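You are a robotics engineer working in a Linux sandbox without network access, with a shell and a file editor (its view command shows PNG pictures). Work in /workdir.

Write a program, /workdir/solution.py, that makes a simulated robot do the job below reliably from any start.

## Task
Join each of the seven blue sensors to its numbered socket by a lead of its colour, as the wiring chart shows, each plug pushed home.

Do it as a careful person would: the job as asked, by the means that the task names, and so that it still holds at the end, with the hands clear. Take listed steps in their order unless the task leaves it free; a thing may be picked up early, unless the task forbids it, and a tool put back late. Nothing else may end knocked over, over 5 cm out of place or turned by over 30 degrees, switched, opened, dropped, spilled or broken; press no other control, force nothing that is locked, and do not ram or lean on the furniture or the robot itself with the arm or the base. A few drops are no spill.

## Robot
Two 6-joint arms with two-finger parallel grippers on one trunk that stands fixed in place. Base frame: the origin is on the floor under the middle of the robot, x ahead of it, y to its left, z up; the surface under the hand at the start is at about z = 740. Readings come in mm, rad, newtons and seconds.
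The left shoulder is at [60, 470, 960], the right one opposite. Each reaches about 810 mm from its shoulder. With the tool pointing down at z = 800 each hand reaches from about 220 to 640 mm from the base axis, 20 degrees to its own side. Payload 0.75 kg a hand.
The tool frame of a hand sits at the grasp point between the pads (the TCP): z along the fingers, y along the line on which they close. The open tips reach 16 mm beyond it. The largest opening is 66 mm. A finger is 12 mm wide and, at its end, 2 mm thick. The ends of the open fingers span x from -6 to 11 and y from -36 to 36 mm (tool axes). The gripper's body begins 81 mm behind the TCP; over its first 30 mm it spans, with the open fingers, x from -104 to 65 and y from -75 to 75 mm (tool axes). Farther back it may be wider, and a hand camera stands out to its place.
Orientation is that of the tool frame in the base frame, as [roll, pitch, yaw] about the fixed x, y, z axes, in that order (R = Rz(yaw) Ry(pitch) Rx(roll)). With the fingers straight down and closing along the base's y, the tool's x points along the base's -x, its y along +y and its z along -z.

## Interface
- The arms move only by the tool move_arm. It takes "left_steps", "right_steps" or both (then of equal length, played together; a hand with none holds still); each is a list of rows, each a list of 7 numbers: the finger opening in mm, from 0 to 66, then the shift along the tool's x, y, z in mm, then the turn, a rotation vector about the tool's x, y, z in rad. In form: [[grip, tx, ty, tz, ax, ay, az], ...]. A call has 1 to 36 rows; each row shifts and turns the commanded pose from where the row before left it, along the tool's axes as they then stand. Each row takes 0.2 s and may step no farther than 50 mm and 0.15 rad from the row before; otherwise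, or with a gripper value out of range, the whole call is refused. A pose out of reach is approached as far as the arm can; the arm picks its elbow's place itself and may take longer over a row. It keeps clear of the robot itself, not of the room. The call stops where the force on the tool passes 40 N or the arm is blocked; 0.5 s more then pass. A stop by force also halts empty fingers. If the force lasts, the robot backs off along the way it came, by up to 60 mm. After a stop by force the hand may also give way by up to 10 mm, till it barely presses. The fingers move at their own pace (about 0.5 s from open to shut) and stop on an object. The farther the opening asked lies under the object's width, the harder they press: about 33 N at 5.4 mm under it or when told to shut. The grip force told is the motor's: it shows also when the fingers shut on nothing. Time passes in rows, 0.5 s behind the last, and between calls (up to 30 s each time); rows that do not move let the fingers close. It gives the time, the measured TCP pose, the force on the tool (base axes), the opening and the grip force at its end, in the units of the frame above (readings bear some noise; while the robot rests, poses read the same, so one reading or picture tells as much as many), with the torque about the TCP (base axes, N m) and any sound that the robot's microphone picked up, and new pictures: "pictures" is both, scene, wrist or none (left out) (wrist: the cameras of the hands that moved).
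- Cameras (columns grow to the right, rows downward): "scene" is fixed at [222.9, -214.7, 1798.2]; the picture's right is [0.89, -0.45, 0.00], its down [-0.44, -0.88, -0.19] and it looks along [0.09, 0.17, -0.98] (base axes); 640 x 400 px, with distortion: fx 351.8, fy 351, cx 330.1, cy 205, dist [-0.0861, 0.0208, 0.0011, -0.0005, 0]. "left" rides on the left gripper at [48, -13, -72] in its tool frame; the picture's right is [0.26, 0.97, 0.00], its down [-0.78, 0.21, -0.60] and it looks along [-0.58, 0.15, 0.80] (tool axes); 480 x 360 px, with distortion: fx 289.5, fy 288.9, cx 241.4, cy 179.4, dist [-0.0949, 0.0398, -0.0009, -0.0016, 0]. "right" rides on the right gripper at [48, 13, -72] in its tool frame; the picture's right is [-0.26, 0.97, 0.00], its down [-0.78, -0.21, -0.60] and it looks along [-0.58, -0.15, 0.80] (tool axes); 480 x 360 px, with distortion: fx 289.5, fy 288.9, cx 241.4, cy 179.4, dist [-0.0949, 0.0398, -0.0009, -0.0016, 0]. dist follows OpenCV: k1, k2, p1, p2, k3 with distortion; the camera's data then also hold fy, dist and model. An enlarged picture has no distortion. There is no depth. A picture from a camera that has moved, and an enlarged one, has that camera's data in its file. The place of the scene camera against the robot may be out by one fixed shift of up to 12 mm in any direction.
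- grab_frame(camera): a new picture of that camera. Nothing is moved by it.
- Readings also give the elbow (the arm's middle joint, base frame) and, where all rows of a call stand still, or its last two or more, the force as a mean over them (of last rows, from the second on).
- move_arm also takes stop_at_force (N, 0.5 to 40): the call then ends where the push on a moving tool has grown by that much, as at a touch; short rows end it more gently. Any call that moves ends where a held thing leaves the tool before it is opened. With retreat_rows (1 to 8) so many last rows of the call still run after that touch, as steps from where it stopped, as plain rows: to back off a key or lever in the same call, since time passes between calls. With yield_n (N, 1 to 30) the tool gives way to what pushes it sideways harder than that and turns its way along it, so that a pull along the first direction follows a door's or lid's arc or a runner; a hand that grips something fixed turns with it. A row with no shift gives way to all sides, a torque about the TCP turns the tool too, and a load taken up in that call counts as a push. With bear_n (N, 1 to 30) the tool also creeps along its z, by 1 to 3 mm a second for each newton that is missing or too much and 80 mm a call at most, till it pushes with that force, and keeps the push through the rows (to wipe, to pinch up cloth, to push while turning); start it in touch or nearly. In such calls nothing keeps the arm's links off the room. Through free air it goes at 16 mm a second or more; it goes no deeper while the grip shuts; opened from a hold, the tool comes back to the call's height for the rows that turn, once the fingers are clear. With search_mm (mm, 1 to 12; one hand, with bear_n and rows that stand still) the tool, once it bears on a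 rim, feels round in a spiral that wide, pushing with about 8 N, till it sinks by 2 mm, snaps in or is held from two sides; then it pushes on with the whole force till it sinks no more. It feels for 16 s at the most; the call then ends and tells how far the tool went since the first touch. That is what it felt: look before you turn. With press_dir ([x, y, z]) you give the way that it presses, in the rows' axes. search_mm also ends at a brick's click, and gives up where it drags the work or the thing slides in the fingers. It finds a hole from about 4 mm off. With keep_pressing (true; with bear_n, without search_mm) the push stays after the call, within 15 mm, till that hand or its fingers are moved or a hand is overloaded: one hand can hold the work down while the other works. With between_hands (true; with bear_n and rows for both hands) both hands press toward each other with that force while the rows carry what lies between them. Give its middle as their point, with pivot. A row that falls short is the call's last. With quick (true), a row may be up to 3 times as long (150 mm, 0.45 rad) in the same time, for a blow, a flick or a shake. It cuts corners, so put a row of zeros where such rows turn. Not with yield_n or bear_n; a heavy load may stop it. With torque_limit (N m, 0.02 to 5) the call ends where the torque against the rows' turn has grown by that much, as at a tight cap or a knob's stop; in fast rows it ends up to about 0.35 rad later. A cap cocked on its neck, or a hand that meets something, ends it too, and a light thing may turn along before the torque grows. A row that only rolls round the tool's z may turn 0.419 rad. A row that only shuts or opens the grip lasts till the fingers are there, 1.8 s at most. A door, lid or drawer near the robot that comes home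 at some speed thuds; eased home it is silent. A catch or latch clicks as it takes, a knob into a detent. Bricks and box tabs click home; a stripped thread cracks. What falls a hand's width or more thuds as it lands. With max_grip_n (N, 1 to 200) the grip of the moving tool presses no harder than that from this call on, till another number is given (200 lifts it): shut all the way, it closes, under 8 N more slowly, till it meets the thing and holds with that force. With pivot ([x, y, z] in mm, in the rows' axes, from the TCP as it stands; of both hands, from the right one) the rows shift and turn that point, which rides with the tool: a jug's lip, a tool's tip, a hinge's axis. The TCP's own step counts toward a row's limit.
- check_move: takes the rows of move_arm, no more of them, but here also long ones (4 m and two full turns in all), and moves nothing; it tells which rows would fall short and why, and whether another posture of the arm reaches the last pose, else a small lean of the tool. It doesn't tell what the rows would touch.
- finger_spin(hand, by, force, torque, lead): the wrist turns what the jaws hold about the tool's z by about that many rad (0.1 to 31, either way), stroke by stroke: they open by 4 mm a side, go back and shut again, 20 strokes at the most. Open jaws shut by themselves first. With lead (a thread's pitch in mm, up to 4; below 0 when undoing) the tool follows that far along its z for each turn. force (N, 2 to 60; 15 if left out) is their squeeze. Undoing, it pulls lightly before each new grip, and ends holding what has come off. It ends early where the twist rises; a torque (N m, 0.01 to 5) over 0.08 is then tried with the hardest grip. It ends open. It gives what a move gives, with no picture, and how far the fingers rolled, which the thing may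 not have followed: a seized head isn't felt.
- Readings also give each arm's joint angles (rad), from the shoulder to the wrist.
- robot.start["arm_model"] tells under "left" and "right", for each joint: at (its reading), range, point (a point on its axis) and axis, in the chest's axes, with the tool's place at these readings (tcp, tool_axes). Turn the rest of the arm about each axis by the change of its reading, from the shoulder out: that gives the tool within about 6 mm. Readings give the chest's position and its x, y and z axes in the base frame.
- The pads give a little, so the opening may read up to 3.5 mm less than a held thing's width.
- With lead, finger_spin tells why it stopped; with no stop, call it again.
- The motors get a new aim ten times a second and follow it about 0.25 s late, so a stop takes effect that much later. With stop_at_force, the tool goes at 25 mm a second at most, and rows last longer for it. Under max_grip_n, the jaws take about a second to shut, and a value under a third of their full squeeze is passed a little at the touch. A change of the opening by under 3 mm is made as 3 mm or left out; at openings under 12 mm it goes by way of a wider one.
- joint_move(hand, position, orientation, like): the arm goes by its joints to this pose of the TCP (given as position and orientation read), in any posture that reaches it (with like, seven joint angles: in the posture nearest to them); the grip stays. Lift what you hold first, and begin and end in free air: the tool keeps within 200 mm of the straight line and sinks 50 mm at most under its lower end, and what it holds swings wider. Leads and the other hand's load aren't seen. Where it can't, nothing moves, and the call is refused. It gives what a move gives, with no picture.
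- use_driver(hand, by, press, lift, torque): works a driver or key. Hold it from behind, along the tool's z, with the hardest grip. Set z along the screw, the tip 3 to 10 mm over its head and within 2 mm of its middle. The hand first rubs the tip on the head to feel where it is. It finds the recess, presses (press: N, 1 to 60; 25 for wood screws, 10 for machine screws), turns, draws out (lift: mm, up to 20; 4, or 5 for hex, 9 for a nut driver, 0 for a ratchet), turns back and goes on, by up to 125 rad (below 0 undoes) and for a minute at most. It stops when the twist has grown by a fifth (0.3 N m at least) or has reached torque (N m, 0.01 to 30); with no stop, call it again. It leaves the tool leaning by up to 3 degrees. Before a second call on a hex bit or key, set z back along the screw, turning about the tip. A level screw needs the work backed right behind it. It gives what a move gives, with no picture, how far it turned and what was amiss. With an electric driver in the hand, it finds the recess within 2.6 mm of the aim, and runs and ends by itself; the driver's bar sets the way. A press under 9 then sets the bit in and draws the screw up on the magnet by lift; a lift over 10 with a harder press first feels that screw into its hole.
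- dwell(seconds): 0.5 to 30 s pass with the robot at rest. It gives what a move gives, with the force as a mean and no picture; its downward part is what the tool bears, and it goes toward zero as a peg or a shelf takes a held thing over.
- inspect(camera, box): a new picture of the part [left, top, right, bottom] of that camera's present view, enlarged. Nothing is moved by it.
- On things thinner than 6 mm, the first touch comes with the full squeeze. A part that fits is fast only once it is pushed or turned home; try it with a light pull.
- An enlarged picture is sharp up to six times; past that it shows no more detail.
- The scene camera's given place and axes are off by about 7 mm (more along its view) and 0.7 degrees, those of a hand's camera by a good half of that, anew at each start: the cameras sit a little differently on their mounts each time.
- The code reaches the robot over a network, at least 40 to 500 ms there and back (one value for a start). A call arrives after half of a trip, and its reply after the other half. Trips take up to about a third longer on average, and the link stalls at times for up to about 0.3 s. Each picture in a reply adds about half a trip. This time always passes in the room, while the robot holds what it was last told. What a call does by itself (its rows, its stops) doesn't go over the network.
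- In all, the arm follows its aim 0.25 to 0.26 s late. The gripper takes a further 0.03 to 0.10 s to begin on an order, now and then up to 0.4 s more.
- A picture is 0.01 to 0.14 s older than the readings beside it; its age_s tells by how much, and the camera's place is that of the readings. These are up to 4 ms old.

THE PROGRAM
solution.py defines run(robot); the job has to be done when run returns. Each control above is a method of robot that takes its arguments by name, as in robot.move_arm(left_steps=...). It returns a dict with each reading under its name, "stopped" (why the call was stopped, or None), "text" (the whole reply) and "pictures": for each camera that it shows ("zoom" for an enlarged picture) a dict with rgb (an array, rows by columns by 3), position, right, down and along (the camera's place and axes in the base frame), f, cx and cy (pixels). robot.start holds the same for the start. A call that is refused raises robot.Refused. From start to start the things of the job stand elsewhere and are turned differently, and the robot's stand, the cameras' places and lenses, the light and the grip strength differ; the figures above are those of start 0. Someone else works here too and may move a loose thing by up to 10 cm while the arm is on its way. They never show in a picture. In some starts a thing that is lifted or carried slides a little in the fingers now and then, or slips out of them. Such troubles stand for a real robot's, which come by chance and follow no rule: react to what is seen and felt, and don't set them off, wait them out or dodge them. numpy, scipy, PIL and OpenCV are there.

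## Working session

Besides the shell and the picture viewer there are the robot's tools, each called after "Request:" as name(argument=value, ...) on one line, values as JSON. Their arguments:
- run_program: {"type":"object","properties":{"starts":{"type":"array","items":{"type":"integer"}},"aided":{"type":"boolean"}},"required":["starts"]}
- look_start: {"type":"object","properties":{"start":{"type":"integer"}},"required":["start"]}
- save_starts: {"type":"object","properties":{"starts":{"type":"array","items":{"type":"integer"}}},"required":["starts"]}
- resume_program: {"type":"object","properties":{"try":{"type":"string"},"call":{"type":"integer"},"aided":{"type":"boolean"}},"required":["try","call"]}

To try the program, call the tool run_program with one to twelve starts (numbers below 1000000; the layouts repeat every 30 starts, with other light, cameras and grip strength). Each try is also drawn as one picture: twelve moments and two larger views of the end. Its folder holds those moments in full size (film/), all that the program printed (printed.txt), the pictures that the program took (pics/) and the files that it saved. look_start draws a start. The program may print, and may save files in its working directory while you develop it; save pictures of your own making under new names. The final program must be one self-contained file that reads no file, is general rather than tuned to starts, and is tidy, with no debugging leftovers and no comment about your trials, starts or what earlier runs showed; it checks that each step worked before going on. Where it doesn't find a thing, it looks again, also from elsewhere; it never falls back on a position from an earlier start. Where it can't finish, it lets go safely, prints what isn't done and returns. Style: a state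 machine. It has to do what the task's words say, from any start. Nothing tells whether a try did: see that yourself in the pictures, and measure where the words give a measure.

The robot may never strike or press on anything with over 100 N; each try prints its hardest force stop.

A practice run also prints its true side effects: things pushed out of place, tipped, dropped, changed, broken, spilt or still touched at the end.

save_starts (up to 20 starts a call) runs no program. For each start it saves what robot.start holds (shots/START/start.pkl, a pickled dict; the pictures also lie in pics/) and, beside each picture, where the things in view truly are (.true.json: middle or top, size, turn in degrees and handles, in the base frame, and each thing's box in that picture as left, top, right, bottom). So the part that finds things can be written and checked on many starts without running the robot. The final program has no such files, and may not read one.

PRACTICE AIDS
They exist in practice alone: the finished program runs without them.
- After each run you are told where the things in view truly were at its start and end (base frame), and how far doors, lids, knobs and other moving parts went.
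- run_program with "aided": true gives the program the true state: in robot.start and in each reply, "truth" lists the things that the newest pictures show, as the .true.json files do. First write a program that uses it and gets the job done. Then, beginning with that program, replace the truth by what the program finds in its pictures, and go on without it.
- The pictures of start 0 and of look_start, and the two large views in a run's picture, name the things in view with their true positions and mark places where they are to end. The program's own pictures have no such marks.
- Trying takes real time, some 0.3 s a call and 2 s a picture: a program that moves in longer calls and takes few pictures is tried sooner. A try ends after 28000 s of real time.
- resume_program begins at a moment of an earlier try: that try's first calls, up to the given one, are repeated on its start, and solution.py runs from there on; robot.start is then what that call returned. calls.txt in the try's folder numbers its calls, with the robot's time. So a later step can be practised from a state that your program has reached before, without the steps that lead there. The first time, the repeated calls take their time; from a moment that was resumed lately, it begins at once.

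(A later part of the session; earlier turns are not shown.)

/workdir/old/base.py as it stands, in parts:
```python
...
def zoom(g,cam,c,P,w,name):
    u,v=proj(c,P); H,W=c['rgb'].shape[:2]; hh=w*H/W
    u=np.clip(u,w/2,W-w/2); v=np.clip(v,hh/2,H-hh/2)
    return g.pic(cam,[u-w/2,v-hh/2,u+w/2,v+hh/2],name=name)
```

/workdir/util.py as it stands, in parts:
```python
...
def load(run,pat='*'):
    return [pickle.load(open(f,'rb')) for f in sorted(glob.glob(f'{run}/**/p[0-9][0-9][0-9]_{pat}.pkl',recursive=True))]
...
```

```bash
cd /workdir && awk '$2>860' runs/072_start411/calls.txt | awk '{printf "%s %s %s; ", $1,$2,substr($4,1,4)} END{print ""}' | fold -w 200; ls runs/072_start411/pics | sed -n '280,436p' | grep png | tr '\n' ' '; cat t19.py; cat src/z_dev.py
```

```text
442 864.1 move; 443 867.1 join; 444 867.3 insp; 445 867.6 insp; 446 868.0 insp; 447 868.4 insp; 448 868.8 insp; 449 869.1 insp; 450 869.5 insp; 451 884.8 join; 452 887.7 move; 453 888.0 insp; 454 889.
4 move; 455 890.3 move; 456 891.2 move; 457 892.2 move; 458 893.1 move; 459 894.2 move; 460 896.8 move; 461 898.2 move; 462 900.0 move; 463 908.0 move; 464 911.0 move; 465 917.4 move; 466 922.4 move; 
467 925.4 join; 468 930.1 move; 469 930.4 insp; 470 932.0 dwel; 471 932.2 insp; 472 937.6 move; 473 938.7 move; 474 938.9 insp; 475 940.6 dwel; 476 940.9 insp; 477 947.5 move; 478 950.9 move; 479 959.
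1 move; 480 967.1 move; 481 969.1 move; 482 973.0 move; 483 975.0 move; 484 976.5 move; 485 978.5 move; 486 981.7 move; 487 984.7 join; 488 989.5 move; 489 992.5 join; 490 992.8 insp; 491 993.2 insp; 
492 993.5 insp; 493 993.9 insp; 494 994.3 insp; 495 994.6 insp; 496 995.0 insp; 497 1012.4 join; 498 1018.8 move; 499 1019.0 insp; 500 1020.5 move; 501 1021.5 move; 502 1022.4 move; 503 1023.4 move; 5
04 1024.3 move; 505 1027.2 move; 506 1028.1 move; 507 1029.8 move; 508 1035.4 move; 509 1041.8 move; 510 1046.8 move; 511 1049.8 join; 512 1054.6 move; 513 1054.8 insp; 514 1057.3 dwel; 515 1057.5 ins
p; 516 1060.8 dwel; 517 1061.0 insp; 518 1064.8 dwel; 519 1065.0 insp; 520 1069.1 dwel; 521 1069.3 insp; 522 1076.9 move; 523 1077.8 move; 524 1078.1 insp; 525 1080.6 dwel; 526 1080.8 insp; 527 1084.1
 dwel; 528 1084.4 insp; 529 1088.1 dwel; 530 1088.4 insp; 531 1092.5 dwel; 532 1092.7 insp; 533 1099.5 move; 534 1102.8 move; 535 1110.8 move; 536 1112.3 move; 537 1115.1 move; 538 1116.8 move; 539 11
18.4 move; 540 1120.1 move; 541 1126.5 move; 542 1129.6 join; 543 1134.4 move; 544 1137.4 join; 545 1137.7 insp; 546 1138.0 insp; 547 1138.4 insp; 548 1138.8 insp; 549 1139.1 insp; 550 1139.5 insp; 55
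1 1139.8 insp; 552 1158.1 join; 553 1163.7 move; 554 1163.9 insp; 555 1165.3 move; 556 1166.2 move; 557 1167.2 move; 558 1168.1 move; 559 1169.2 move; 560 1170.1 move; 561 1173.1 move; 562 1174.5 move
; 563 1176.3 move; 564 1184.4 move; 565 1190.5 move; 566 1196.9 move; 567 1202.1 move; 568 1205.1 join; 569 1210.0 move; 570 1210.2 insp; 571 1212.8 dwel; 572 1213.0 insp; 573 1216.1 dwel; 574 1216.3 
insp; 575 1219.2 dwel; 576 1219.5 insp; 577 1222.9 dwel; 578 1223.1 insp; 579 1230.3 move; 580 1231.3 move; 581 1231.5 insp; 582 1234.1 dwel; 583 1234.3 insp; 584 1237.5 dwel; 585 1237.7 insp; 586 124
1.0 dwel; 587 1241.3 insp; 588 1245.3 dwel; 589 1245.5 insp; 590 1254.8 move; 591 1258.2 move; 592 1266.4 move; 593 1274.3 move; 594 1282.0 move; 595 1284.8 move; 596 1286.7 move; 597 1288.7 move; 598
 1290.7 move; 599 1296.5 move; 600 1299.4 join; 601 1304.2 move; 602 1307.2 join; 603 1307.4 insp; 604 1307.8 insp; 605 1308.2 insp; 606 1308.5 insp; 607 1309.1 insp; 608 1309.4 insp; 609 1309.8 insp;
 610 1330.6 join; 611 1336.6 move; 612 1336.8 insp; 613 1338.6 move; 614 1339.8 move; 615 1340.9 move; 616 1341.8 move; 617 1344.0 move; 618 1345.4 move; 619 1347.2 move; 620 1347.4 insp; 621 1350.6 m
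ove; 622 1352.5 move; 623 1358.9 move; 624 1365.5 move; 625 1370.6 move; 626 1376.0 move; 627 1379.0 join; 628 1383.8 move; 629 1384.0 insp; 630 1387.2 dwel; 631 1387.4 insp; 632 1391.1 dwel; 633 1391
.3 insp; 634 1395.2 dwel; 635 1395.4 insp; 636 1399.4 dwel; 637 1399.7 insp; 638 1403.8 dwel; 639 1404.0 insp; 640 1412.2 move; 641 1412.5 insp; 642 1414.0 dwel; 643 1414.3 insp; 644 1419.4 dwel; 645 
1419.7 insp; 646 1425.1 move; 647 1426.1 move; 648 1427.2 move; 649 1428.4 move; 650 1429.7 move; 651 1434.7 move; 652 1439.4 move; 653 1439.7 insp; 654 1442.3 dwel; 655 1442.5 insp; 656 1445.8 dwel; 
657 1446.0 insp; 658 1452.7 dwel; 659 1452.9 insp; 660 1456.2 dwel; 661 1456.4 insp; 662 1463.9 dwel; 663 1464.2 insp; 664 1471.0 dwel; 665 1471.2 insp; 666 1478.2 move; 667 1478.5 insp; 668 1481.0 dw
el; 669 1481.2 insp; 670 1486.3 dwel; 671 1486.6 insp; 672 1491.6 dwel; 673 1491.8 insp; 674 1496.5 move; 675 1497.4 move; 676 1498.6 move; 677 1499.7 move; 678 1501.1 move; 679 1508.4 move; 680 1511.
7 move; 681 1519.7 move; 682 1522.3 move; 683 1526.2 move; 684 1528.3 move; 685 1529.7 move; 686 1532.0 move; 687 1538.0 move; 688 1541.0 join; 689 1544.0 move; 690 1547.0 join; 691 1547.2 insp; 692 1
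547.6 insp; 693 1548.0 insp; 694 1548.3 insp; 695 1548.7 insp; 696 1549.0 insp; 697 1549.4 insp; 698 1573.6 join; 699 1579.4 move; 700 1579.6 insp; 701 1582.1 move; 702 1583.0 move; 703 1584.0 move; 7
04 1585.0 move; 705 1585.9 move; 706 1587.8 move; 707 1588.8 move; 708 1590.5 move; 709 1596.3 move; 710 1602.7 move; 711 1607.6 move; 712 1610.6 join; 713 1615.4 move; 714 1615.7 insp; 715 1618.7 dwe
l; 716 1619.0 insp; 717 1622.5 dwel; 718 1622.7 insp; 719 1626.8 dwel; 720 1627.1 insp; 721 1630.3 dwel; 722 1630.5 insp; 723 1640.7 move; 724 1648.6 move; 725 1648.8 insp; 726 1650.3 dwel; 727 1650.6
 insp; 728 1652.1 move; 729 1653.0 move; 730 1654.0 move; 731 1654.9 move; 732 1656.0 move; 733 1656.3 insp; 734 1664.6 move; 735 1666.8 move; 736 1667.8 join; 737 1668.7 join; 738 1671.1 move; 739 16
78.8 move; 740 1679.8 join; 741 1680.7 join; 742 1683.5 move; 743 1687.1 move; 744 1688.1 join; 745 1689.1 join; 746 1692.1 move; 747 1695.8 move; 748 1696.8 join; 749 1697.8 join; 750 1700.8 move; 75
1 1704.5 move; 752 1705.5 join; 753 1706.4 join; 754 1709.4 move; 755 1713.3 move; 756 1714.4 move; 757 1716.6 move; 758 1724.6 move; 759 1726.6 move; 760 1729.6 join; 761 1735.4 move; 762 1738.8 move
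; 763 1746.9 move; 764 1749.9 move; 765 1752.9 move; 766 1754.8 move; 767 1755.9 move; 768 1757.7 move; 769 1760.6 move; 770 1763.6 join; 
540_zoom.png 541_zoom.png 542_zoom.png 543_zoom.png 544_zoom.png 548_zoom.png 562_zoom.png 564_zoom.png 566_zoom.png 568_zoom.png 570_zoom.png 574_zoom.png 576_zoom.png 578_zoom.png 580_zoom.png 582_zoom.png 596_zoom.png 597_zoom.png 598_zoom.png 599_zoom.png 600_zoom.png 601_zoom.png 602_zoom.png 605_zoom.png 622_zoom.png 624_zoom.png 626_zoom.png 628_zoom.png 630_zoom.png 633_zoom.png 635_zoom.png 637_zoom.png 639_zoom.png 641_zoom.png 656_zoom.png 657_zoom.png 658_zoom.png 659_zoom.png 660_zoom.png 661_zoom.png 662_zoom.png 666_zoom.png 674_zoom.png 683_zoom.png 685_zoom.png 687_zoom.png 689_zoom.png 691_zoom.png 693_zoom.png 696_zoom.png 698_zoom.png 700_zoom.png 708_zoom.png 710_zoom.png 712_zoom.png 714_zoom.png 716_zoom.png 718_zoom.png 720_zoom.png 722_zoom.png 724_zoom.png 726_zoom.png 729_zoom.png 747_zoom.png 748_zoom.png 749_zoom.png 750_zoom.png 751_zoom.png 752_zoom.png 753_zoom.png 757_zoom.png 771_zoom.png 773_zoom.png 775_zoom.png 777_zoom.png 779_zoom.png 782_zoom.png 784_zoom.png 790_zoom.png from dev import *
import os
ims=[]
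for a in sys.argv[2:]:
    s,ns=a.split(':')
    for n in ns.split(','):
        v=lv(glob.glob(f'runs/{sys.argv[1]}_start{s}/p{int(n):03d}_*.pkl')[0])
        k=int(os.environ.get("W",316))/v.size[0]; im=cv2.resize(v.rgb[:,:,::-1],None,fx=k,fy=k,interpolation=cv2.INTER_AREA)
        if hasattr(v,'guess'): drawplug(im,v,mkplug(v.best or v.guess),k,(0,0,255) if v.best else (255,0,255))
        cv2.putText(im,f'{s} {n} '+(f'{v.best[3]:.2f}' if getattr(v,'best',None) else ''),(4,16),0,.5,(0,255,0),2); ims.append(im)
sheet(ims,"v/a.png",int(os.environ.get("C",6)))


import pickle, traceback, time
np.set_printoptions(precision=1,suppress=True,linewidth=200,formatter={'float':lambda v:f'{v:.2f}' if abs(v)<1.5 else f'{v:.1f}'})
LOG=open('log.txt','w'); DEG=np.r_[1,1,1,57.3,57.3,57.3]; G={'n':0,'clock':0,'calls':0}
def log(*a): print(*a,file=LOG,flush=True)
def now(): return f"t{G['clock']:.0f}#{G['calls']}"
def dump(name,view,**kw):
    G['n']+=1; d={k:v for k,v in view.__dict__.items() if k in ('p','R','f','c','dist','size')}; d['rgb']=cv2.imencode('.png',view.rgb)[1]; d.update(kw)
    rig=G['job'].rig; pickle.dump((name,'',d,rig.panel.__dict__ if rig.panel else None),open(f"p{G['n']:03d}_{name}.pkl",'wb'))
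def pl(p): return p and (p.colour,p.tip,p.axis,p.score)
def keep(view,guess,best,light): dump('plug',view,guess=pl(guess),best=pl(best),light=light); log(f"   p{G['n']:03d}")
def keepsight(view,d,ok,arm):
    if G.get('full') or not ok: dump('sight',view,d=d); log(f"   p{G['n']:03d}")
def keepsurvey(S,best):
    k=best[-1] if len(best)>1 else None; log('survey',round(best[0],1),f"s{G['n']+1:03d}",' '.join(f'{p.colour[0]}{p.score:.2f}' for p in S.plugs))
    im=np.clip(S.rgb[:,:,::-1]*(130/np.median(S.rgb)),0,255).astype(np.uint8).copy()
    for p in S.plugs: cv2.circle(im,tuple((p.at(0.)[:2]-S.low).astype(int).tolist()),5,(0,0,255) if k and p is k.plug else (255,0,0),2)
    G['n']+=1; cv2.imwrite(f"s{G['n']:03d}.jpg",im.transpose(1,0,2)[::-1,::-1])
def snap(rig,arm,name):
    if G.get('full') or name=='fail': dump(name,rig.picture(arm),best=pl(arm.held.carried(arm.pose)) if arm.held else None)
def overview(rig,force=False):
    if True: dump('s',rig.close_up(None,rig.panel.world([-50,0,850]),230))
def setback(job,e):
    log('SETBACK',e,'|',*[f'{a.hand[0]} {a.pose[0].round()} {a.gap}' for a in job.rig.arms]); rig=job.rig
    if rig.panel:
        dump('x',rig.picture())
        for a in rig.arms:
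            if not a.parked: dump('x',rig.picture(a))
    log(f"   p{G['n']:03d}")
class Spy:
    def __init__(s,robot): s.r=robot; s.start=robot.start; s.Refused=robot.Refused
    def __getattr__(s,name):
        def f(**kw):
            r=getattr(s.r,name)(**kw); G['calls']+=1; G['clock']=r.get('clock',G['clock'])
            extra=[l for l in r.get('text','').split('\n') if l and not l.startswith(('left_','right_','left joints','right joints','chest','clock','stops so','new pic','enlarged','heard: snap'))]
            if name not in ('inspect','grab_frame') and (r['stopped'] or extra): log('NOTE',now(),name,r['stopped'],extra)
            return r
        return f
class Pk(pickle.Pickler):
    def persistent_id(s,o):
        if isinstance(o,Spy): return 'SPY'
        if o is BY_PLUG: return 'BY_PLUG'
        if o is BY_CABLE: return 'BY_CABLE'
        if isinstance(o,type) and globals().get(o.__name__) is o and o.__module__==__name__: return o.__name__
        if isinstance(o,np.ndarray) and o.size>50000: return 'NONE'
class Up(pickle.Unpickler):
    def persistent_load(s,k): return G['spy'] if k=='SPY' else None if k=='NONE' else globals()[k]
def checkpoint(job,state):
    log('==',state,now()); Pk(open(f"c{G['calls']:04d}_{state}.ck",'wb')).dump((job,state,G['n'],G['calls']))
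def run(robot):
    t=time.time(); G['spy']=Spy(robot); G['full']=FULL; state='find_panel'
    if RESUME:
        import io,base64
        job,state,G['n'],G['calls']=Up(io.BytesIO(base64.b64decode(RESUME))).load()
    else: job=Job(G['spy'])
    G['job']=job
    try: job.run(state)
    except Exception as e:
        log(traceback.format_exc()); print('EXC',repr(e))
        for a in job.rig.arms: log(a.hand,a.pose[0],a.q,a.gap); dump('end',job.rig.picture(a))
    overview(job.rig,True); print('done',job.done,now(),round(time.time()-t))
```

```bash
cd /workdir && python3 - <<'E'
import cv2,glob,numpy as np,os
fs=sorted(glob.glob('runs/072_start411/pics/*.png'),key=lambda f:int(os.path.basename(f).split('_')[0]))
print([os.path.basename(f)[:-4] for f in fs if 470<int(os.path.basename(f).split('_')[0])<600])
E
cat runs/072_start411/pics/548_zoom.json | head -c 600
```

```text
['472_left', '475_left', '476_zoom', '490_zoom', '491_zoom', '492_zoom', '493_zoom', '494_zoom', '495_zoom', '496_zoom', '499_zoom', '516_zoom', '518_zoom', '521_zoom', '523_zoom', '538_zoom', '539_zoom', '540_zoom', '541_zoom', '542_zoom', '543_zoom', '544_zoom', '548_zoom', '562_zoom', '564_zoom', '566_zoom', '568_zoom', '570_zoom', '574_zoom', '576_zoom', '578_zoom', '580_zoom', '582_zoom', '596_zoom', '597_zoom', '598_zoom', '599_zoom']
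{"position": [355.4, 246.3, 874.5], "right": [-0.7308, -0.6825, -0.0073], "down": [-0.4742, 0.5, 0.7246], "along": [-0.4909, 0.533, -0.6891], "f": 590.1, "cx": 233.7, "cy": 246.5, "age_s": 0.097}
```

```bash
cd /workdir && cat > t30.py <<'E'
import cv2,sys,glob,numpy as np,os
d=sys.argv[1]; W=int(os.environ.get('W',316)); C=int(os.environ.get('C',5)); ims=[]
for n in sys.argv[2].split(','):
    f=glob.glob(f'runs/{d}/pics/{int(n):03d}_*.png')[0]; im=cv2.imread(f); im=cv2.resize(im,(W,W*3//4),interpolation=cv2.INTER_AREA)
    cv2.putText(im,n,(4,16),0,.5,(0,255,0),2); ims.append(im)
while len(ims)%C: ims.append(ims[0]*0)
cv2.imwrite('v/a.png',np.vstack([np.hstack(ims[i:i+C]) for i in range(0,len(ims),C)]))
E
W=300 C=5 python3 t30.py 072_start411 499,516,518,521,523,548,562,564,566,568,574,582,605,622,630,666,674,683,696,700
```

```text
(no output)
```

View /workdir/v/a.png

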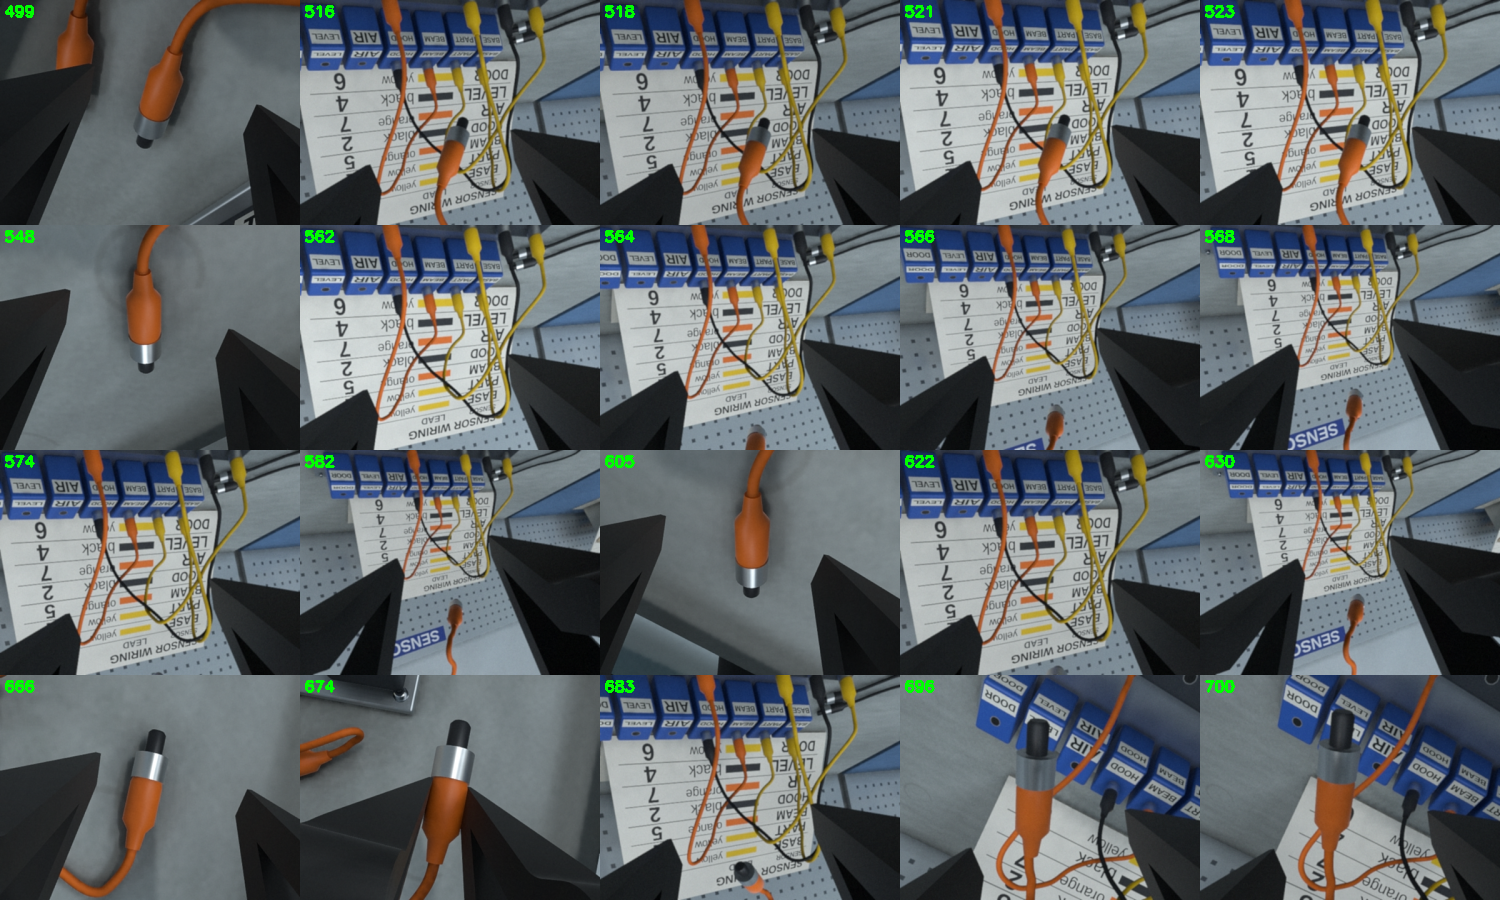

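```bash
cd /workdir && W=370 C=4 python3 t30.py 072_start411 490,491,492,538,539,540,596,597,598,656,657,658,747,748,749,757
```

```text
(no output)
```

View /workdir/v/a.png

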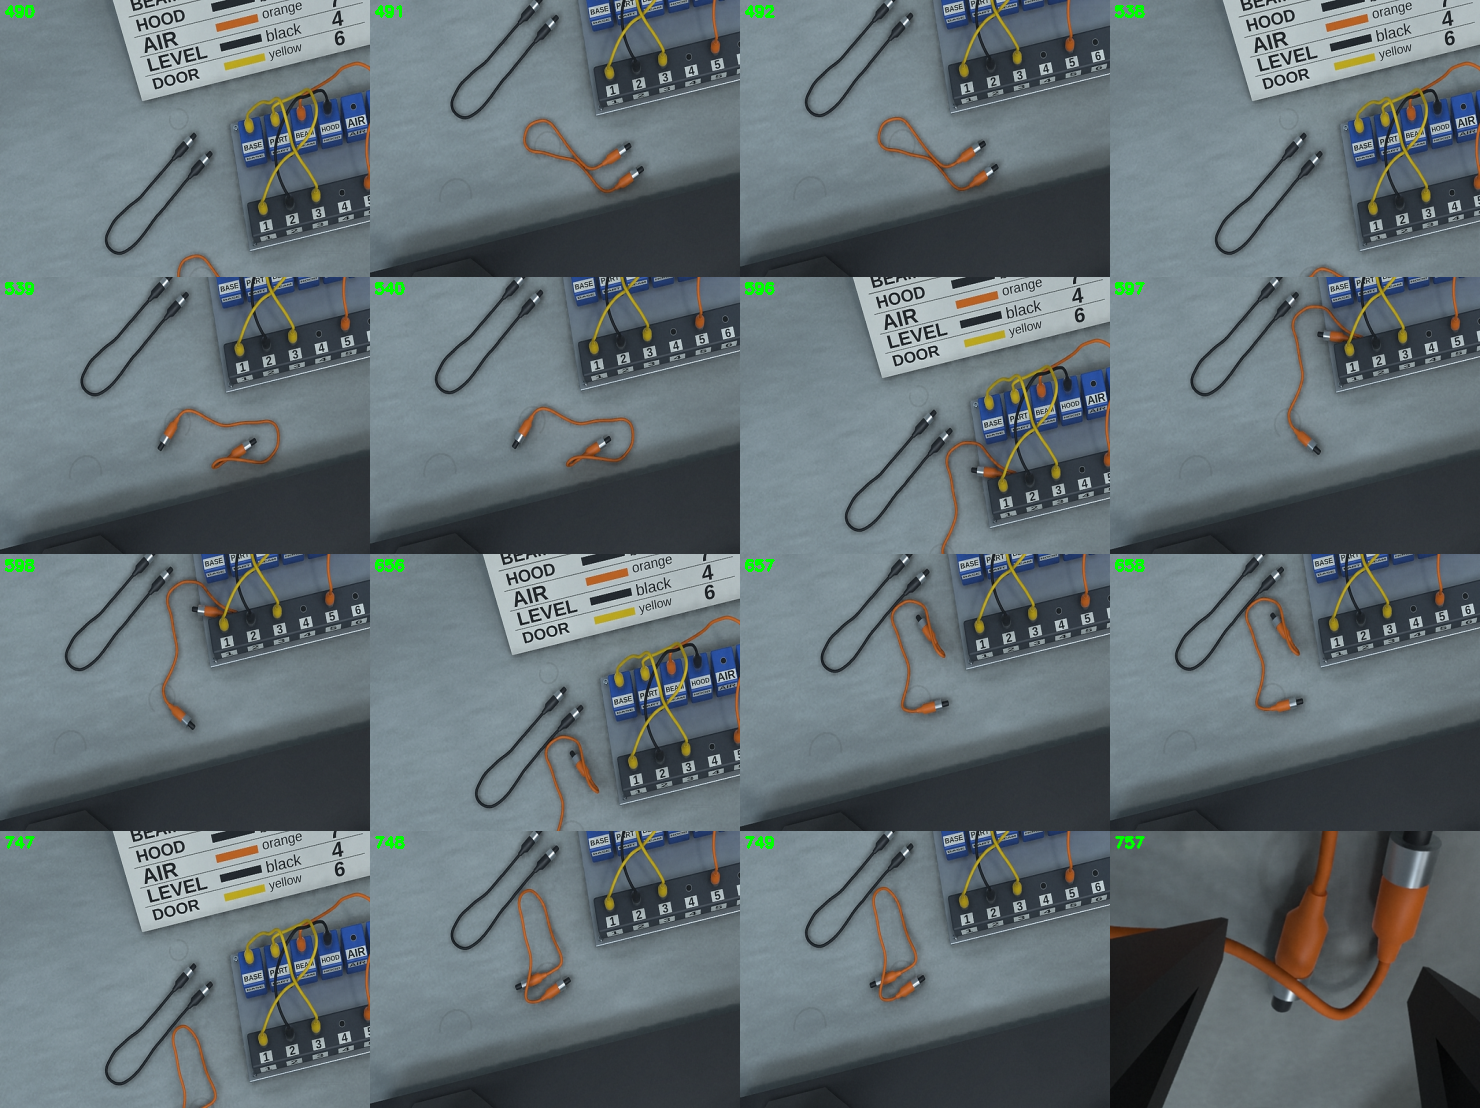

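```bash
cd /workdir && python3 - <<'E'
import cv2,glob,numpy as np,os,json
fs=sorted(glob.glob('runs/072_start411/pics/*zoom.png'),key=lambda f:int(os.path.basename(f).split('_')[0]))
out=[]
for f in fs:
    j=json.load(open(f[:-4]+'.json'))
    if j['position'][2]>1600: out.append(int(os.path.basename(f).split('_')[0]))
print(out)
E
```

```text
[7, 43, 44, 45, 46, 47, 48, 49, 50, 51, 52, 170, 171, 172, 173, 174, 175, 176, 278, 279, 280, 281, 282, 283, 284, 382, 383, 384, 385, 386, 387, 388, 490, 491, 492, 493, 494, 495, 496, 538, 539, 540, 541, 542, 543, 544, 596, 597, 598, 599, 600, 601, 602, 656, 657, 658, 659, 660, 661, 662, 747, 748, 749, 750, 751, 752, 753]
```

```bash
cd /workdir && W=480 C=3 python3 t30.py 072_start411 47,171,279,383,491,539
```

```text
(no output)
```

View /workdir/v/a.png

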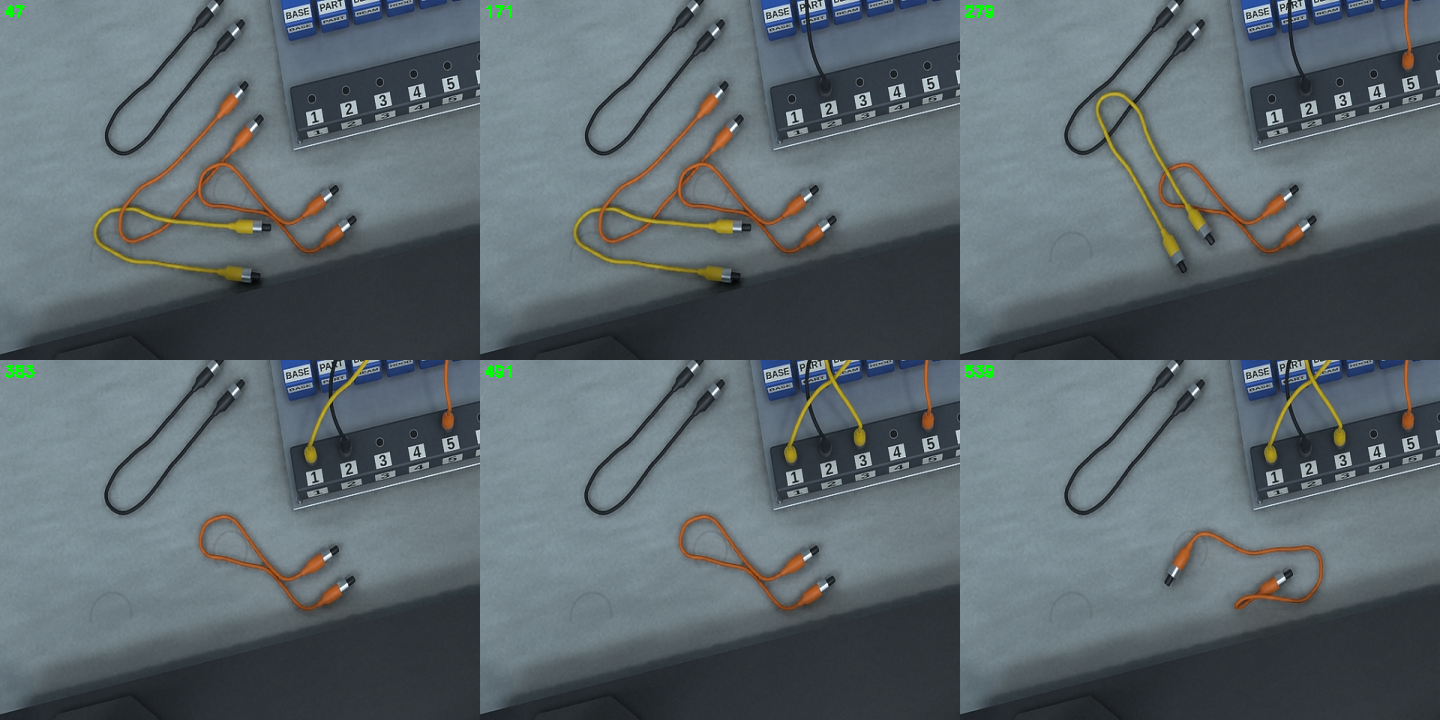

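```bash
cd /workdir && for d in runs/*; do s=${d##*start}; if [ $((s % 30)) = 21 ]; then echo "$d: $(tail -n 4 $d/printed.txt | cut -c1-100 | tr '\n' '|')"; fi; done; grep -n "CABLE_LENGTH" src/*.py; cat src/c_plug.py src/h_pick.py
```

```text
runs/019_start51: 
runs/047_start81: done [3, 2, 1, 0, 4, 5, 6] t1526#779 1496|
runs/049_start111: done [3, 2, 1, 0, 4, 5, 6] t1468#809 1564|
runs/058_start1011: done [3, 2, 1, 0, 4, 5, 6] t1531#760 1781|
runs/059_start201: pick_up: the right hand doesn't hold the lead|done [3, 2, 1, 0, 4, 5, 6] t1487#784 1561|
runs/061_start231: take_hanging: the hanging plug isn't seen at rest|take_hanging: the hanging plug isn't seen at rest|take_hanging: the hanging plug isn't seen at rest|done [3, 2, 1, 0, 4, 5, 6] t1972#871 1842|
runs/066_start261: plug_socket: the plug has turned so in the fingers that the hand has no room|done [3, 2, 1, 0, 4, 5, 6] t1424#823 1358|
runs/070_start321: plug_socket: the plug has turned so in the fingers that the hand has no room|done [3, 2, 1, 0, 4, 5, 6] t1558#786 1666|
runs/071_start351: done [3, 2, 1, 0, 4, 5, 6] t1393#782 1856|
runs/072_start411: hang_lead: the arm was stopped (stopped in row 13 (left hand): the force on the tool passed its limi|hang_lead: the arm was stopped (stopped in row 13 (left hand): the force on the tool passed its limi|hang_lead: the arm was stopped (stopped in row 14 (left hand): the force on the tool passed its limi|Not done: the leads of the sensors [5, 6, 7] from the left|
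src/d_survey.py:5:CABLE_LENGTH = 370.0
src/d_survey.py:114:        for _ in range(int(CABLE_LENGTH / 5)):
src/j_job.py:330:        guess = Plug(top.colour, np.r_[top.at(keeper.grip.place + 50)[:2], keeper.pose[0][2] - CABLE_LENGTH], UP)


# ---------------------------------------------------------------- plugs

COLOURS = ("yellow", "orange", "black")
# A plug's outline: (distance from its tip, radius) of tip, nut, body, shoulder and sleeve.
TIP_END, NUT_END, BODY_END, PLUG_END = 10.5, 21.6, 40.4, 51.5
OUTLINE = (((1.5, 3.8), (8.5, 3.8)), ((TIP_END, 7.3), (NUT_END, 7.3)),
           ((23.5, 6.92), (BODY_END, 6.92)), ((BODY_END, 6.92), (44.3, 3.97)),
           ((44.3, 3.97), (PLUG_END, 3.1)))
PLUG_LEVEL = TABLE + 7.2


def ramp(x, low, high):
    return np.clip((x - low) / (high - low), 0, 1).astype(np.float32)


def colour_maps(rgb, light):
    """How much each pixel looks like each lead colour; light is the bench's colour."""
    r, g, b = np.moveaxis(rgb.astype(np.float32) / np.float32(light), -1, 0)
    warm = ramp((r - b) / (r + 0.12), 0.3, 0.55)
    hue = ramp((g - b) / np.maximum(r - b, 0.02), 0.38, 0.56)
    dark = ramp(np.maximum(np.maximum(r, g), b * 0.9), 0.62, 0.42) * (1 - warm)
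    return {"yellow": warm * hue, "orange": warm * (1 - hue), "black": dark}


class Plug:
    """A plug's tip and the unit vector from there to its cable."""

    def __init__(self, colour, tip, axis, score=0.0):
        self.colour, self.tip, self.axis, self.score = colour, np.array(tip, float), unit(axis), score

    def at(self, s):
        return self.tip + np.multiply.outer(s, self.axis)

    def seen_from(self, pose):
        return Plug(self.colour, (self.tip - pose[0]) @ pose[1], self.axis @ pose[1], self.score)

    def carried(self, pose):
        return Plug(self.colour, pose[0] + pose[1] @ self.tip, pose[1] @ self.axis, self.score)


def probes(radius, places, offsets):
    """Points on the side of a plug that faces the eye: along its axis, sideways, to the front."""
    return np.array([[s, t, np.sqrt(max(radius ** 2 - t * t, 0))] for s in places for t in offsets])


def flanks(places, inner, outer):
    return probes(0, places, (-inner, inner)), probes(0, places, (-outer, outer))


TIP_PROBES = probes(3.8, (2, 4, 6), (-2, 0, 2))
NUT_PROBES = probes(7.3, (13, 16, 19), (-4.5, -1.5, 1.5, 4.5))
BODY_PROBES = np.vstack([probes(6.9, (25, 29, 33, 38), (-4.5, 0, 4.5)), probes(3.6, (45, 49), (0,))])
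# Pairs of probes on either side of an edge: round the tip, round the nut and round the body.
EDGE_PROBES = (flanks((2, 5), 2.2, 5.8), (probes(3.8, (2,), (-1.5, 1.5)), probes(0, (-4,), (-1.5, 1.5))),
               (probes(7.3, (19.5,), (-3, 0, 3)), probes(6.9, (24,), (-3, 0, 3))),
               flanks((14, 18), 5.5, 9.5), flanks((27, 37), 5.0, 9.0), flanks((47, 50), 1.6, 6.0))


class PlugFinder:
    """Scores poses of a plug against a picture."""

    def __init__(self, view, light, per_mm, shade=None):
        self.view = view
        rgb = cv2.GaussianBlur(view.rgb, (0, 0), max(0.6, 0.6 * per_mm))
        self.maps = colour_maps(rgb, light if shade is None else shade[..., None] * light)
        self.tones = np.sqrt(rgb.astype(np.float32) / np.float32(light) + 0.03)

    def scores(self, colour, tips, axes, held=False):
        """At most 1. Fingers hide the flanks of a held plug."""
        side = unit(np.cross(axes, self.view.p - tips))
        frames = np.stack([axes, side, np.cross(side, axes)], 1)

        def look(image, points):
            return sample(image, self.view.project(tips[:, None] + points @ frames))

        edges = [ramp(np.linalg.norm(look(self.tones, a) - look(self.tones, b), axis=2), 0.05, 0.35).mean(1)
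                 for a, b in EDGE_PROBES[:4 if held else 6]]
        tip = look(self.maps["black"], TIP_PROBES).mean(1)
        nut = 1 - (0.6 if colour == "black" else 1) * look(self.maps[colour], NUT_PROBES).mean(1)
        body = look(self.maps[colour], BODY_PROBES).mean(1)
        return np.sqrt((0.1 + 0.9 * tip) * nut) * body * np.mean(edges, axis=0)

    def best(self, colour, middles, axes, count=1, held=False):
        """The best plugs, well apart, with their bodies' middles at any of these points and along any
        of these axes."""
        pixels = self.view.project(middles)
        middles = middles[(sample(self.maps[colour], pixels) > 0.3) & self.view.inside(pixels)]
        if not len(middles):
            return []
        scores = np.stack([self.scores(colour, middles - 31.0 * axis, np.tile(axis, (len(middles), 1)), held)
                           for axis in axes], 1)
        top, plugs = scores.max(1), []
        while len(plugs) < count and top.max() > 0.1:
            k = top.argmax()
            axis = axes[scores[k].argmax()]
            plugs.append(Plug(colour, middles[k] - 31.0 * axis, axis, float(top[k])))
            top[np.linalg.norm(np.cross(middles - middles[k], unit(middles[k] - self.view.p)), axis=1) < 9] = 0
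        return plugs


def lattice(middle, directions, reaches, steps):
    """A grid of points about a middle, out to these reaches along these directions."""
    ranges = [np.linspace(-r, r, 2 * int(np.ceil(r / s)) + 1) for r, s in zip(reaches, steps)]
    return middle + np.stack(np.meshgrid(*ranges), -1).reshape(-1, len(ranges)) @ np.array(directions)


def plug_edges(plug, eye):
    """Points on the edges that the plug shows to the eye, with outward directions and parts."""
    a, w = plug.axis, eye - plug.tip
    level = w @ a
    distance = np.linalg.norm(w - level * a)
    front = (w - level * a) / distance
    side = np.cross(a, front)
    points, outward, parts = [], [], []
    for part, ((s0, r0), (s1, r1)) in enumerate(OUTLINE):
        t = np.linspace(0, 1, (7, 7, 11, 4, 6)[part] + 2)[1:-1]
        s, r, slope = s0 + t * (s1 - s0), r0 + t * (r1 - r0), (r1 - r0) / (s1 - s0)
        cos = np.clip((r + slope * (level - s)) / distance, -0.95, 0.95)
        for sign in (-1, 1):
            radial = cos[:, None] * front + sign * np.sqrt(1 - cos ** 2)[:, None] * side
            points.append(plug.at(s) + r[:, None] * radial)
            outward.append(unit(radial - slope * a))
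            parts += [part] * len(t)
    rings = ((0.0, 3.0, 0.7, np.sign(level), 5), (TIP_END, 7.3, 0.45, 1, 7), (NUT_END, 7.3, 0.9, 1, 11))
    for part, (s, r, span, near, count) in enumerate(rings, 5):
        t = np.linspace(-span, span, count)
        points.append(plug.at(s) + r * (near * np.cos(t)[:, None] * front + np.sin(t)[:, None] * side))
        outward.append(np.tile(-a, (count, 1)))
        parts += [part] * count
    return np.vstack(points), np.vstack(outward), np.array(parts)


def edge_offsets(strength, offsets):
    """Sub-sample place and height of each row's strongest peak."""
    k = 1 + strength[:, 1:-1].argmax(1)
    rows = np.arange(len(k))
    a, b, c = strength[rows, k - 1], strength[rows, k], strength[rows, k + 1]
    shift = np.clip(0.5 * (a - c) / np.minimum(a - 2 * b + c, -1e-6), -0.5, 0.5)
    return offsets[k] + shift * (offsets[1] - offsets[0]), np.where((b >= a) & (b >= c), b, 0)


def fit_plug(view, start, prior, spread, swing):
    """Refines a plug's pose on the picture's edges. The prior pose holds it with these spreads
    (mm, a number or a matrix; rad). The score becomes the share of edge points that fit."""
    image = np.sqrt(cv2.GaussianBlur(view.rgb.astype(np.float32), (0, 0), 0.7) + 4)
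    sideways = unit(np.cross(prior.axis, view.p - prior.tip))
    tilts = np.stack([sideways, np.cross(prior.axis, sideways)])
    middle = prior.at(25.0)

    def plug_of(x):
        axis = unit(prior.axis + x[3:] @ tilts)
        return Plug(prior.colour, middle + x[:3] - 25.0 * axis, axis)

    x = np.r_[start.at(25.0) - middle, tilts @ start.axis / (start.axis @ prior.axis)]
    info = np.zeros((5, 5))
    info[:3, :3] = np.linalg.inv(spread if np.ndim(spread) else np.eye(3) * spread ** 2)
    info[3:, 3:] = np.eye(2) / swing ** 2
    per_mm = view.f[0] / np.linalg.norm(middle - view.p)
    steps = np.diag([0.01] * 3 + [3e-4] * 2)
    for reach in (2.5, 2.0, 1.2, 0.8, 0.6):
        points, outward, parts = plug_edges(plug_of(x), view.p)
        pixels = view.project(points)
        normals = unit(view.project(points + 0.05 * outward) - pixels)
        span = max(reach * per_mm, 2.0)
        offsets = np.arange(-span, span + 0.1, 0.5)
        line = pixels[:, None] + offsets[:, None] * normals[:, None]
        step = sample(image, line + 0.7 * normals[:, None]) - sample(image, line - 0.7 * normals[:, None])
        strength = np.linalg.norm(step, axis=2)
        dark_inside = np.isin(parts, (0, 5)) | (np.isin(parts, (2, 3, 4, 7)) & (prior.colour == "black"))
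        strength[dark_inside] = np.maximum(step[dark_inside].sum(2), 0) / 3 ** 0.5
        strength[parts == 6] = np.maximum(-step[parts == 6].sum(2), 0) / 3 ** 0.5
        if prior.colour != "black":
            coloured = np.isin(parts, (2, 3, 4, 7))
            strength[coloured] = np.maximum(step[coloured] @ np.float32([-0.8, 0, 0.8]), 0)
        found, height = edge_offsets(strength * (1 - 0.3 * (offsets / span) ** 2), offsets)
        targets = pixels + found[:, None] * normals
        trust = ramp(height, 0.35, 1.2) * view.inside(pixels, 3) * np.where(parts == 1, 0.3, 1)

        def residual(y):
            return ((view.project(plug_edges(plug_of(y), view.p)[0]) - targets) * normals).sum(1) / per_mm

        for _ in range(3):
            r = residual(x)
            J = np.stack([(residual(x + s) - r) / s.sum() for s in steps], 1)
            w = trust / (1 + (r / (0.35 * reach)) ** 2) ** 2 / 0.15 ** 2
            x = x - np.linalg.solve(info + J.T @ (J * w[:, None]), info @ x + J.T @ (w * r))
    plug = plug_of(x)
    r = residual(x)
    plug.score = float(((abs(r) < max(0.3, 0.8 / per_mm)) & (trust > 0.1))[parts != 1].mean())
    return plug


# ---------------------------------------------------------------- taking a lead from the bench

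LOOK_HEIGHT = 52.0  # from this far over its grip a hand looks at a lying plug


def awkwardness(q):
    """A cost for postures with the arm stretched, the wrist straight or a joint near its limit."""
    if q is None:
        return np.inf
    room = np.minimum(q - JOINT_LOW, JOINT_HIGH - q)
    return (10 * max(0.9 - q[2], 0) ** 2 + 40 * max(0.55 - q[4], 0) ** 2
            + 100 * (np.maximum(0.15 - room, 0) ** 2).sum())


class Pick:
    """A way to take a lead from the bench."""

    def __init__(self, arm, grip, plug, play, angle, skew, tilt):
        self.arm, self.grip, self.plug, self.angle, self.skew, self.tilt = arm, grip, plug, angle, skew, tilt
        self.opening = (13.0 if grip is BY_PLUG else 5.0) + play + 16 * abs(skew)
        self.cost, self.entangled = 0.0, False

    def gripped(self):
        """The plug as the closing fingers will turn it."""
        place = np.r_[self.plug.at(self.grip.place)[:2], self.plug.at(31.0)[2]]
        axis = rot(2, self.skew) @ unit(self.plug.axis * [1, 1, 0])
        return Plug(self.plug.colour, place - self.grip.place * axis, axis)

    def pose(self, height=0.0):
        """The tool pose at a height on the way down to the grip."""
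        plug = self.gripped()
        down = turn(self.tilt * plug.axis) @ -UP
        return moved(self.grip.pose(plug, down, self.angle, 10.5 if self.grip is BY_PLUG else 9.0), -height * down)

    def finger_room(self, panel):
        """How far the open fingers stay from the panel on their way down."""
        finger = FINGER_BALLS[:, :3] + [0, self.opening / 2, 0]
        middles = np.stack([finger, finger * [1, -1, 1]])
        poses = [self.pose(height) for height in (0, 20, 40)]
        return min((panel.distance(p + middles @ R.T) - FINGER_BALLS[:, 3]).min() for p, R in poses)

    def clutter(self, survey):
        """A cost for what else would come between the fingers."""
        (p, R), plug, half = self.pose(), self.plug, self.opening / 2
        middle, ways = p + R @ [2.5, 0, 10], np.stack([unit(R[:, 0] * [1, 1, 0]), R[:, 1]])
        swept = lattice(middle, ways, (10, half + 4), (2, 1))
        beside = abs(np.cross(swept - plug.tip, plug.axis)[:, 2]) > (10 if self.grip is BY_PLUG else 6)
        covered = sum(survey.share(c, swept) * (beside | (c != plug.colour)) for c in COLOURS).mean()
        caught = (abs((survey.strands(plug) - middle[:2]) @ ways[:, :2].T) < [11, half + 1]).all(1).any()
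        return 40 * covered + (7 if self.grip is BY_PLUG else 12) * caught


def best_pick(rig, survey, plug, arm, grip):
    """The cheapest way for an arm to take a lead with a grip at this plug, or None."""
    best, least = None, np.inf
    angles = (55,) if grip is BY_PLUG else (80, 70, 58, 46)
    outward = unit(plug.tip - shoulder(arm.hand))
    options = itertools.product((17, 8), angles, (0, -15, 15, -30, 30, -42, 42), (0, -14, 14, -24, 24))
    costs = {way: np.subtract(way, (17, angles[0], 0, 0)) ** 2 @ [0.025, 0.004, 0.002, 0.008] for way in options}
    for (play, *turns), cost in sorted(costs.items(), key=lambda item: item[1]):
        if cost >= least:
            break
        pick = Pick(arm, grip, plug, play, *np.multiply(turns, DEGREE))
        q = arm.joints(pick.pose())
        cost += max(awkwardness(q), awkwardness(arm.joints(pick.pose(LOOK_HEIGHT))))
        cost += 6 * (cost < least and arm.joints(moved(pick.pose(), 12 * outward)) is None)
        if cost < least and (room := min(rig.clearance(arm, q), pick.finger_room(rig.panel) - 2)) > -3:
            pick.cost = cost + 0.1 * max(8 - room, 0) ** 2 + pick.clutter(survey)
            if pick.cost < least:
                best, least = pick, pick.cost
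    return best
```

```bash
cd /workdir && W=370 C=4 python3 t30.py 072_start411 757,771,773,775,777,779,782,784,790,708,710,712,714,720,726,729 && cp v/a.png v/b.png && python3 - <<'E'
import cv2,numpy as np
ims=[cv2.imread(f'/workdir/runs/072_start411/film/{n}.png') for n in ('08_1077s','09_1266s')]
print([i.shape for i in ims]); cv2.imwrite('/workdir/v/a.png',np.hstack(ims))
E
```

```text
[(400, 640, 3), (400, 640, 3)]
```

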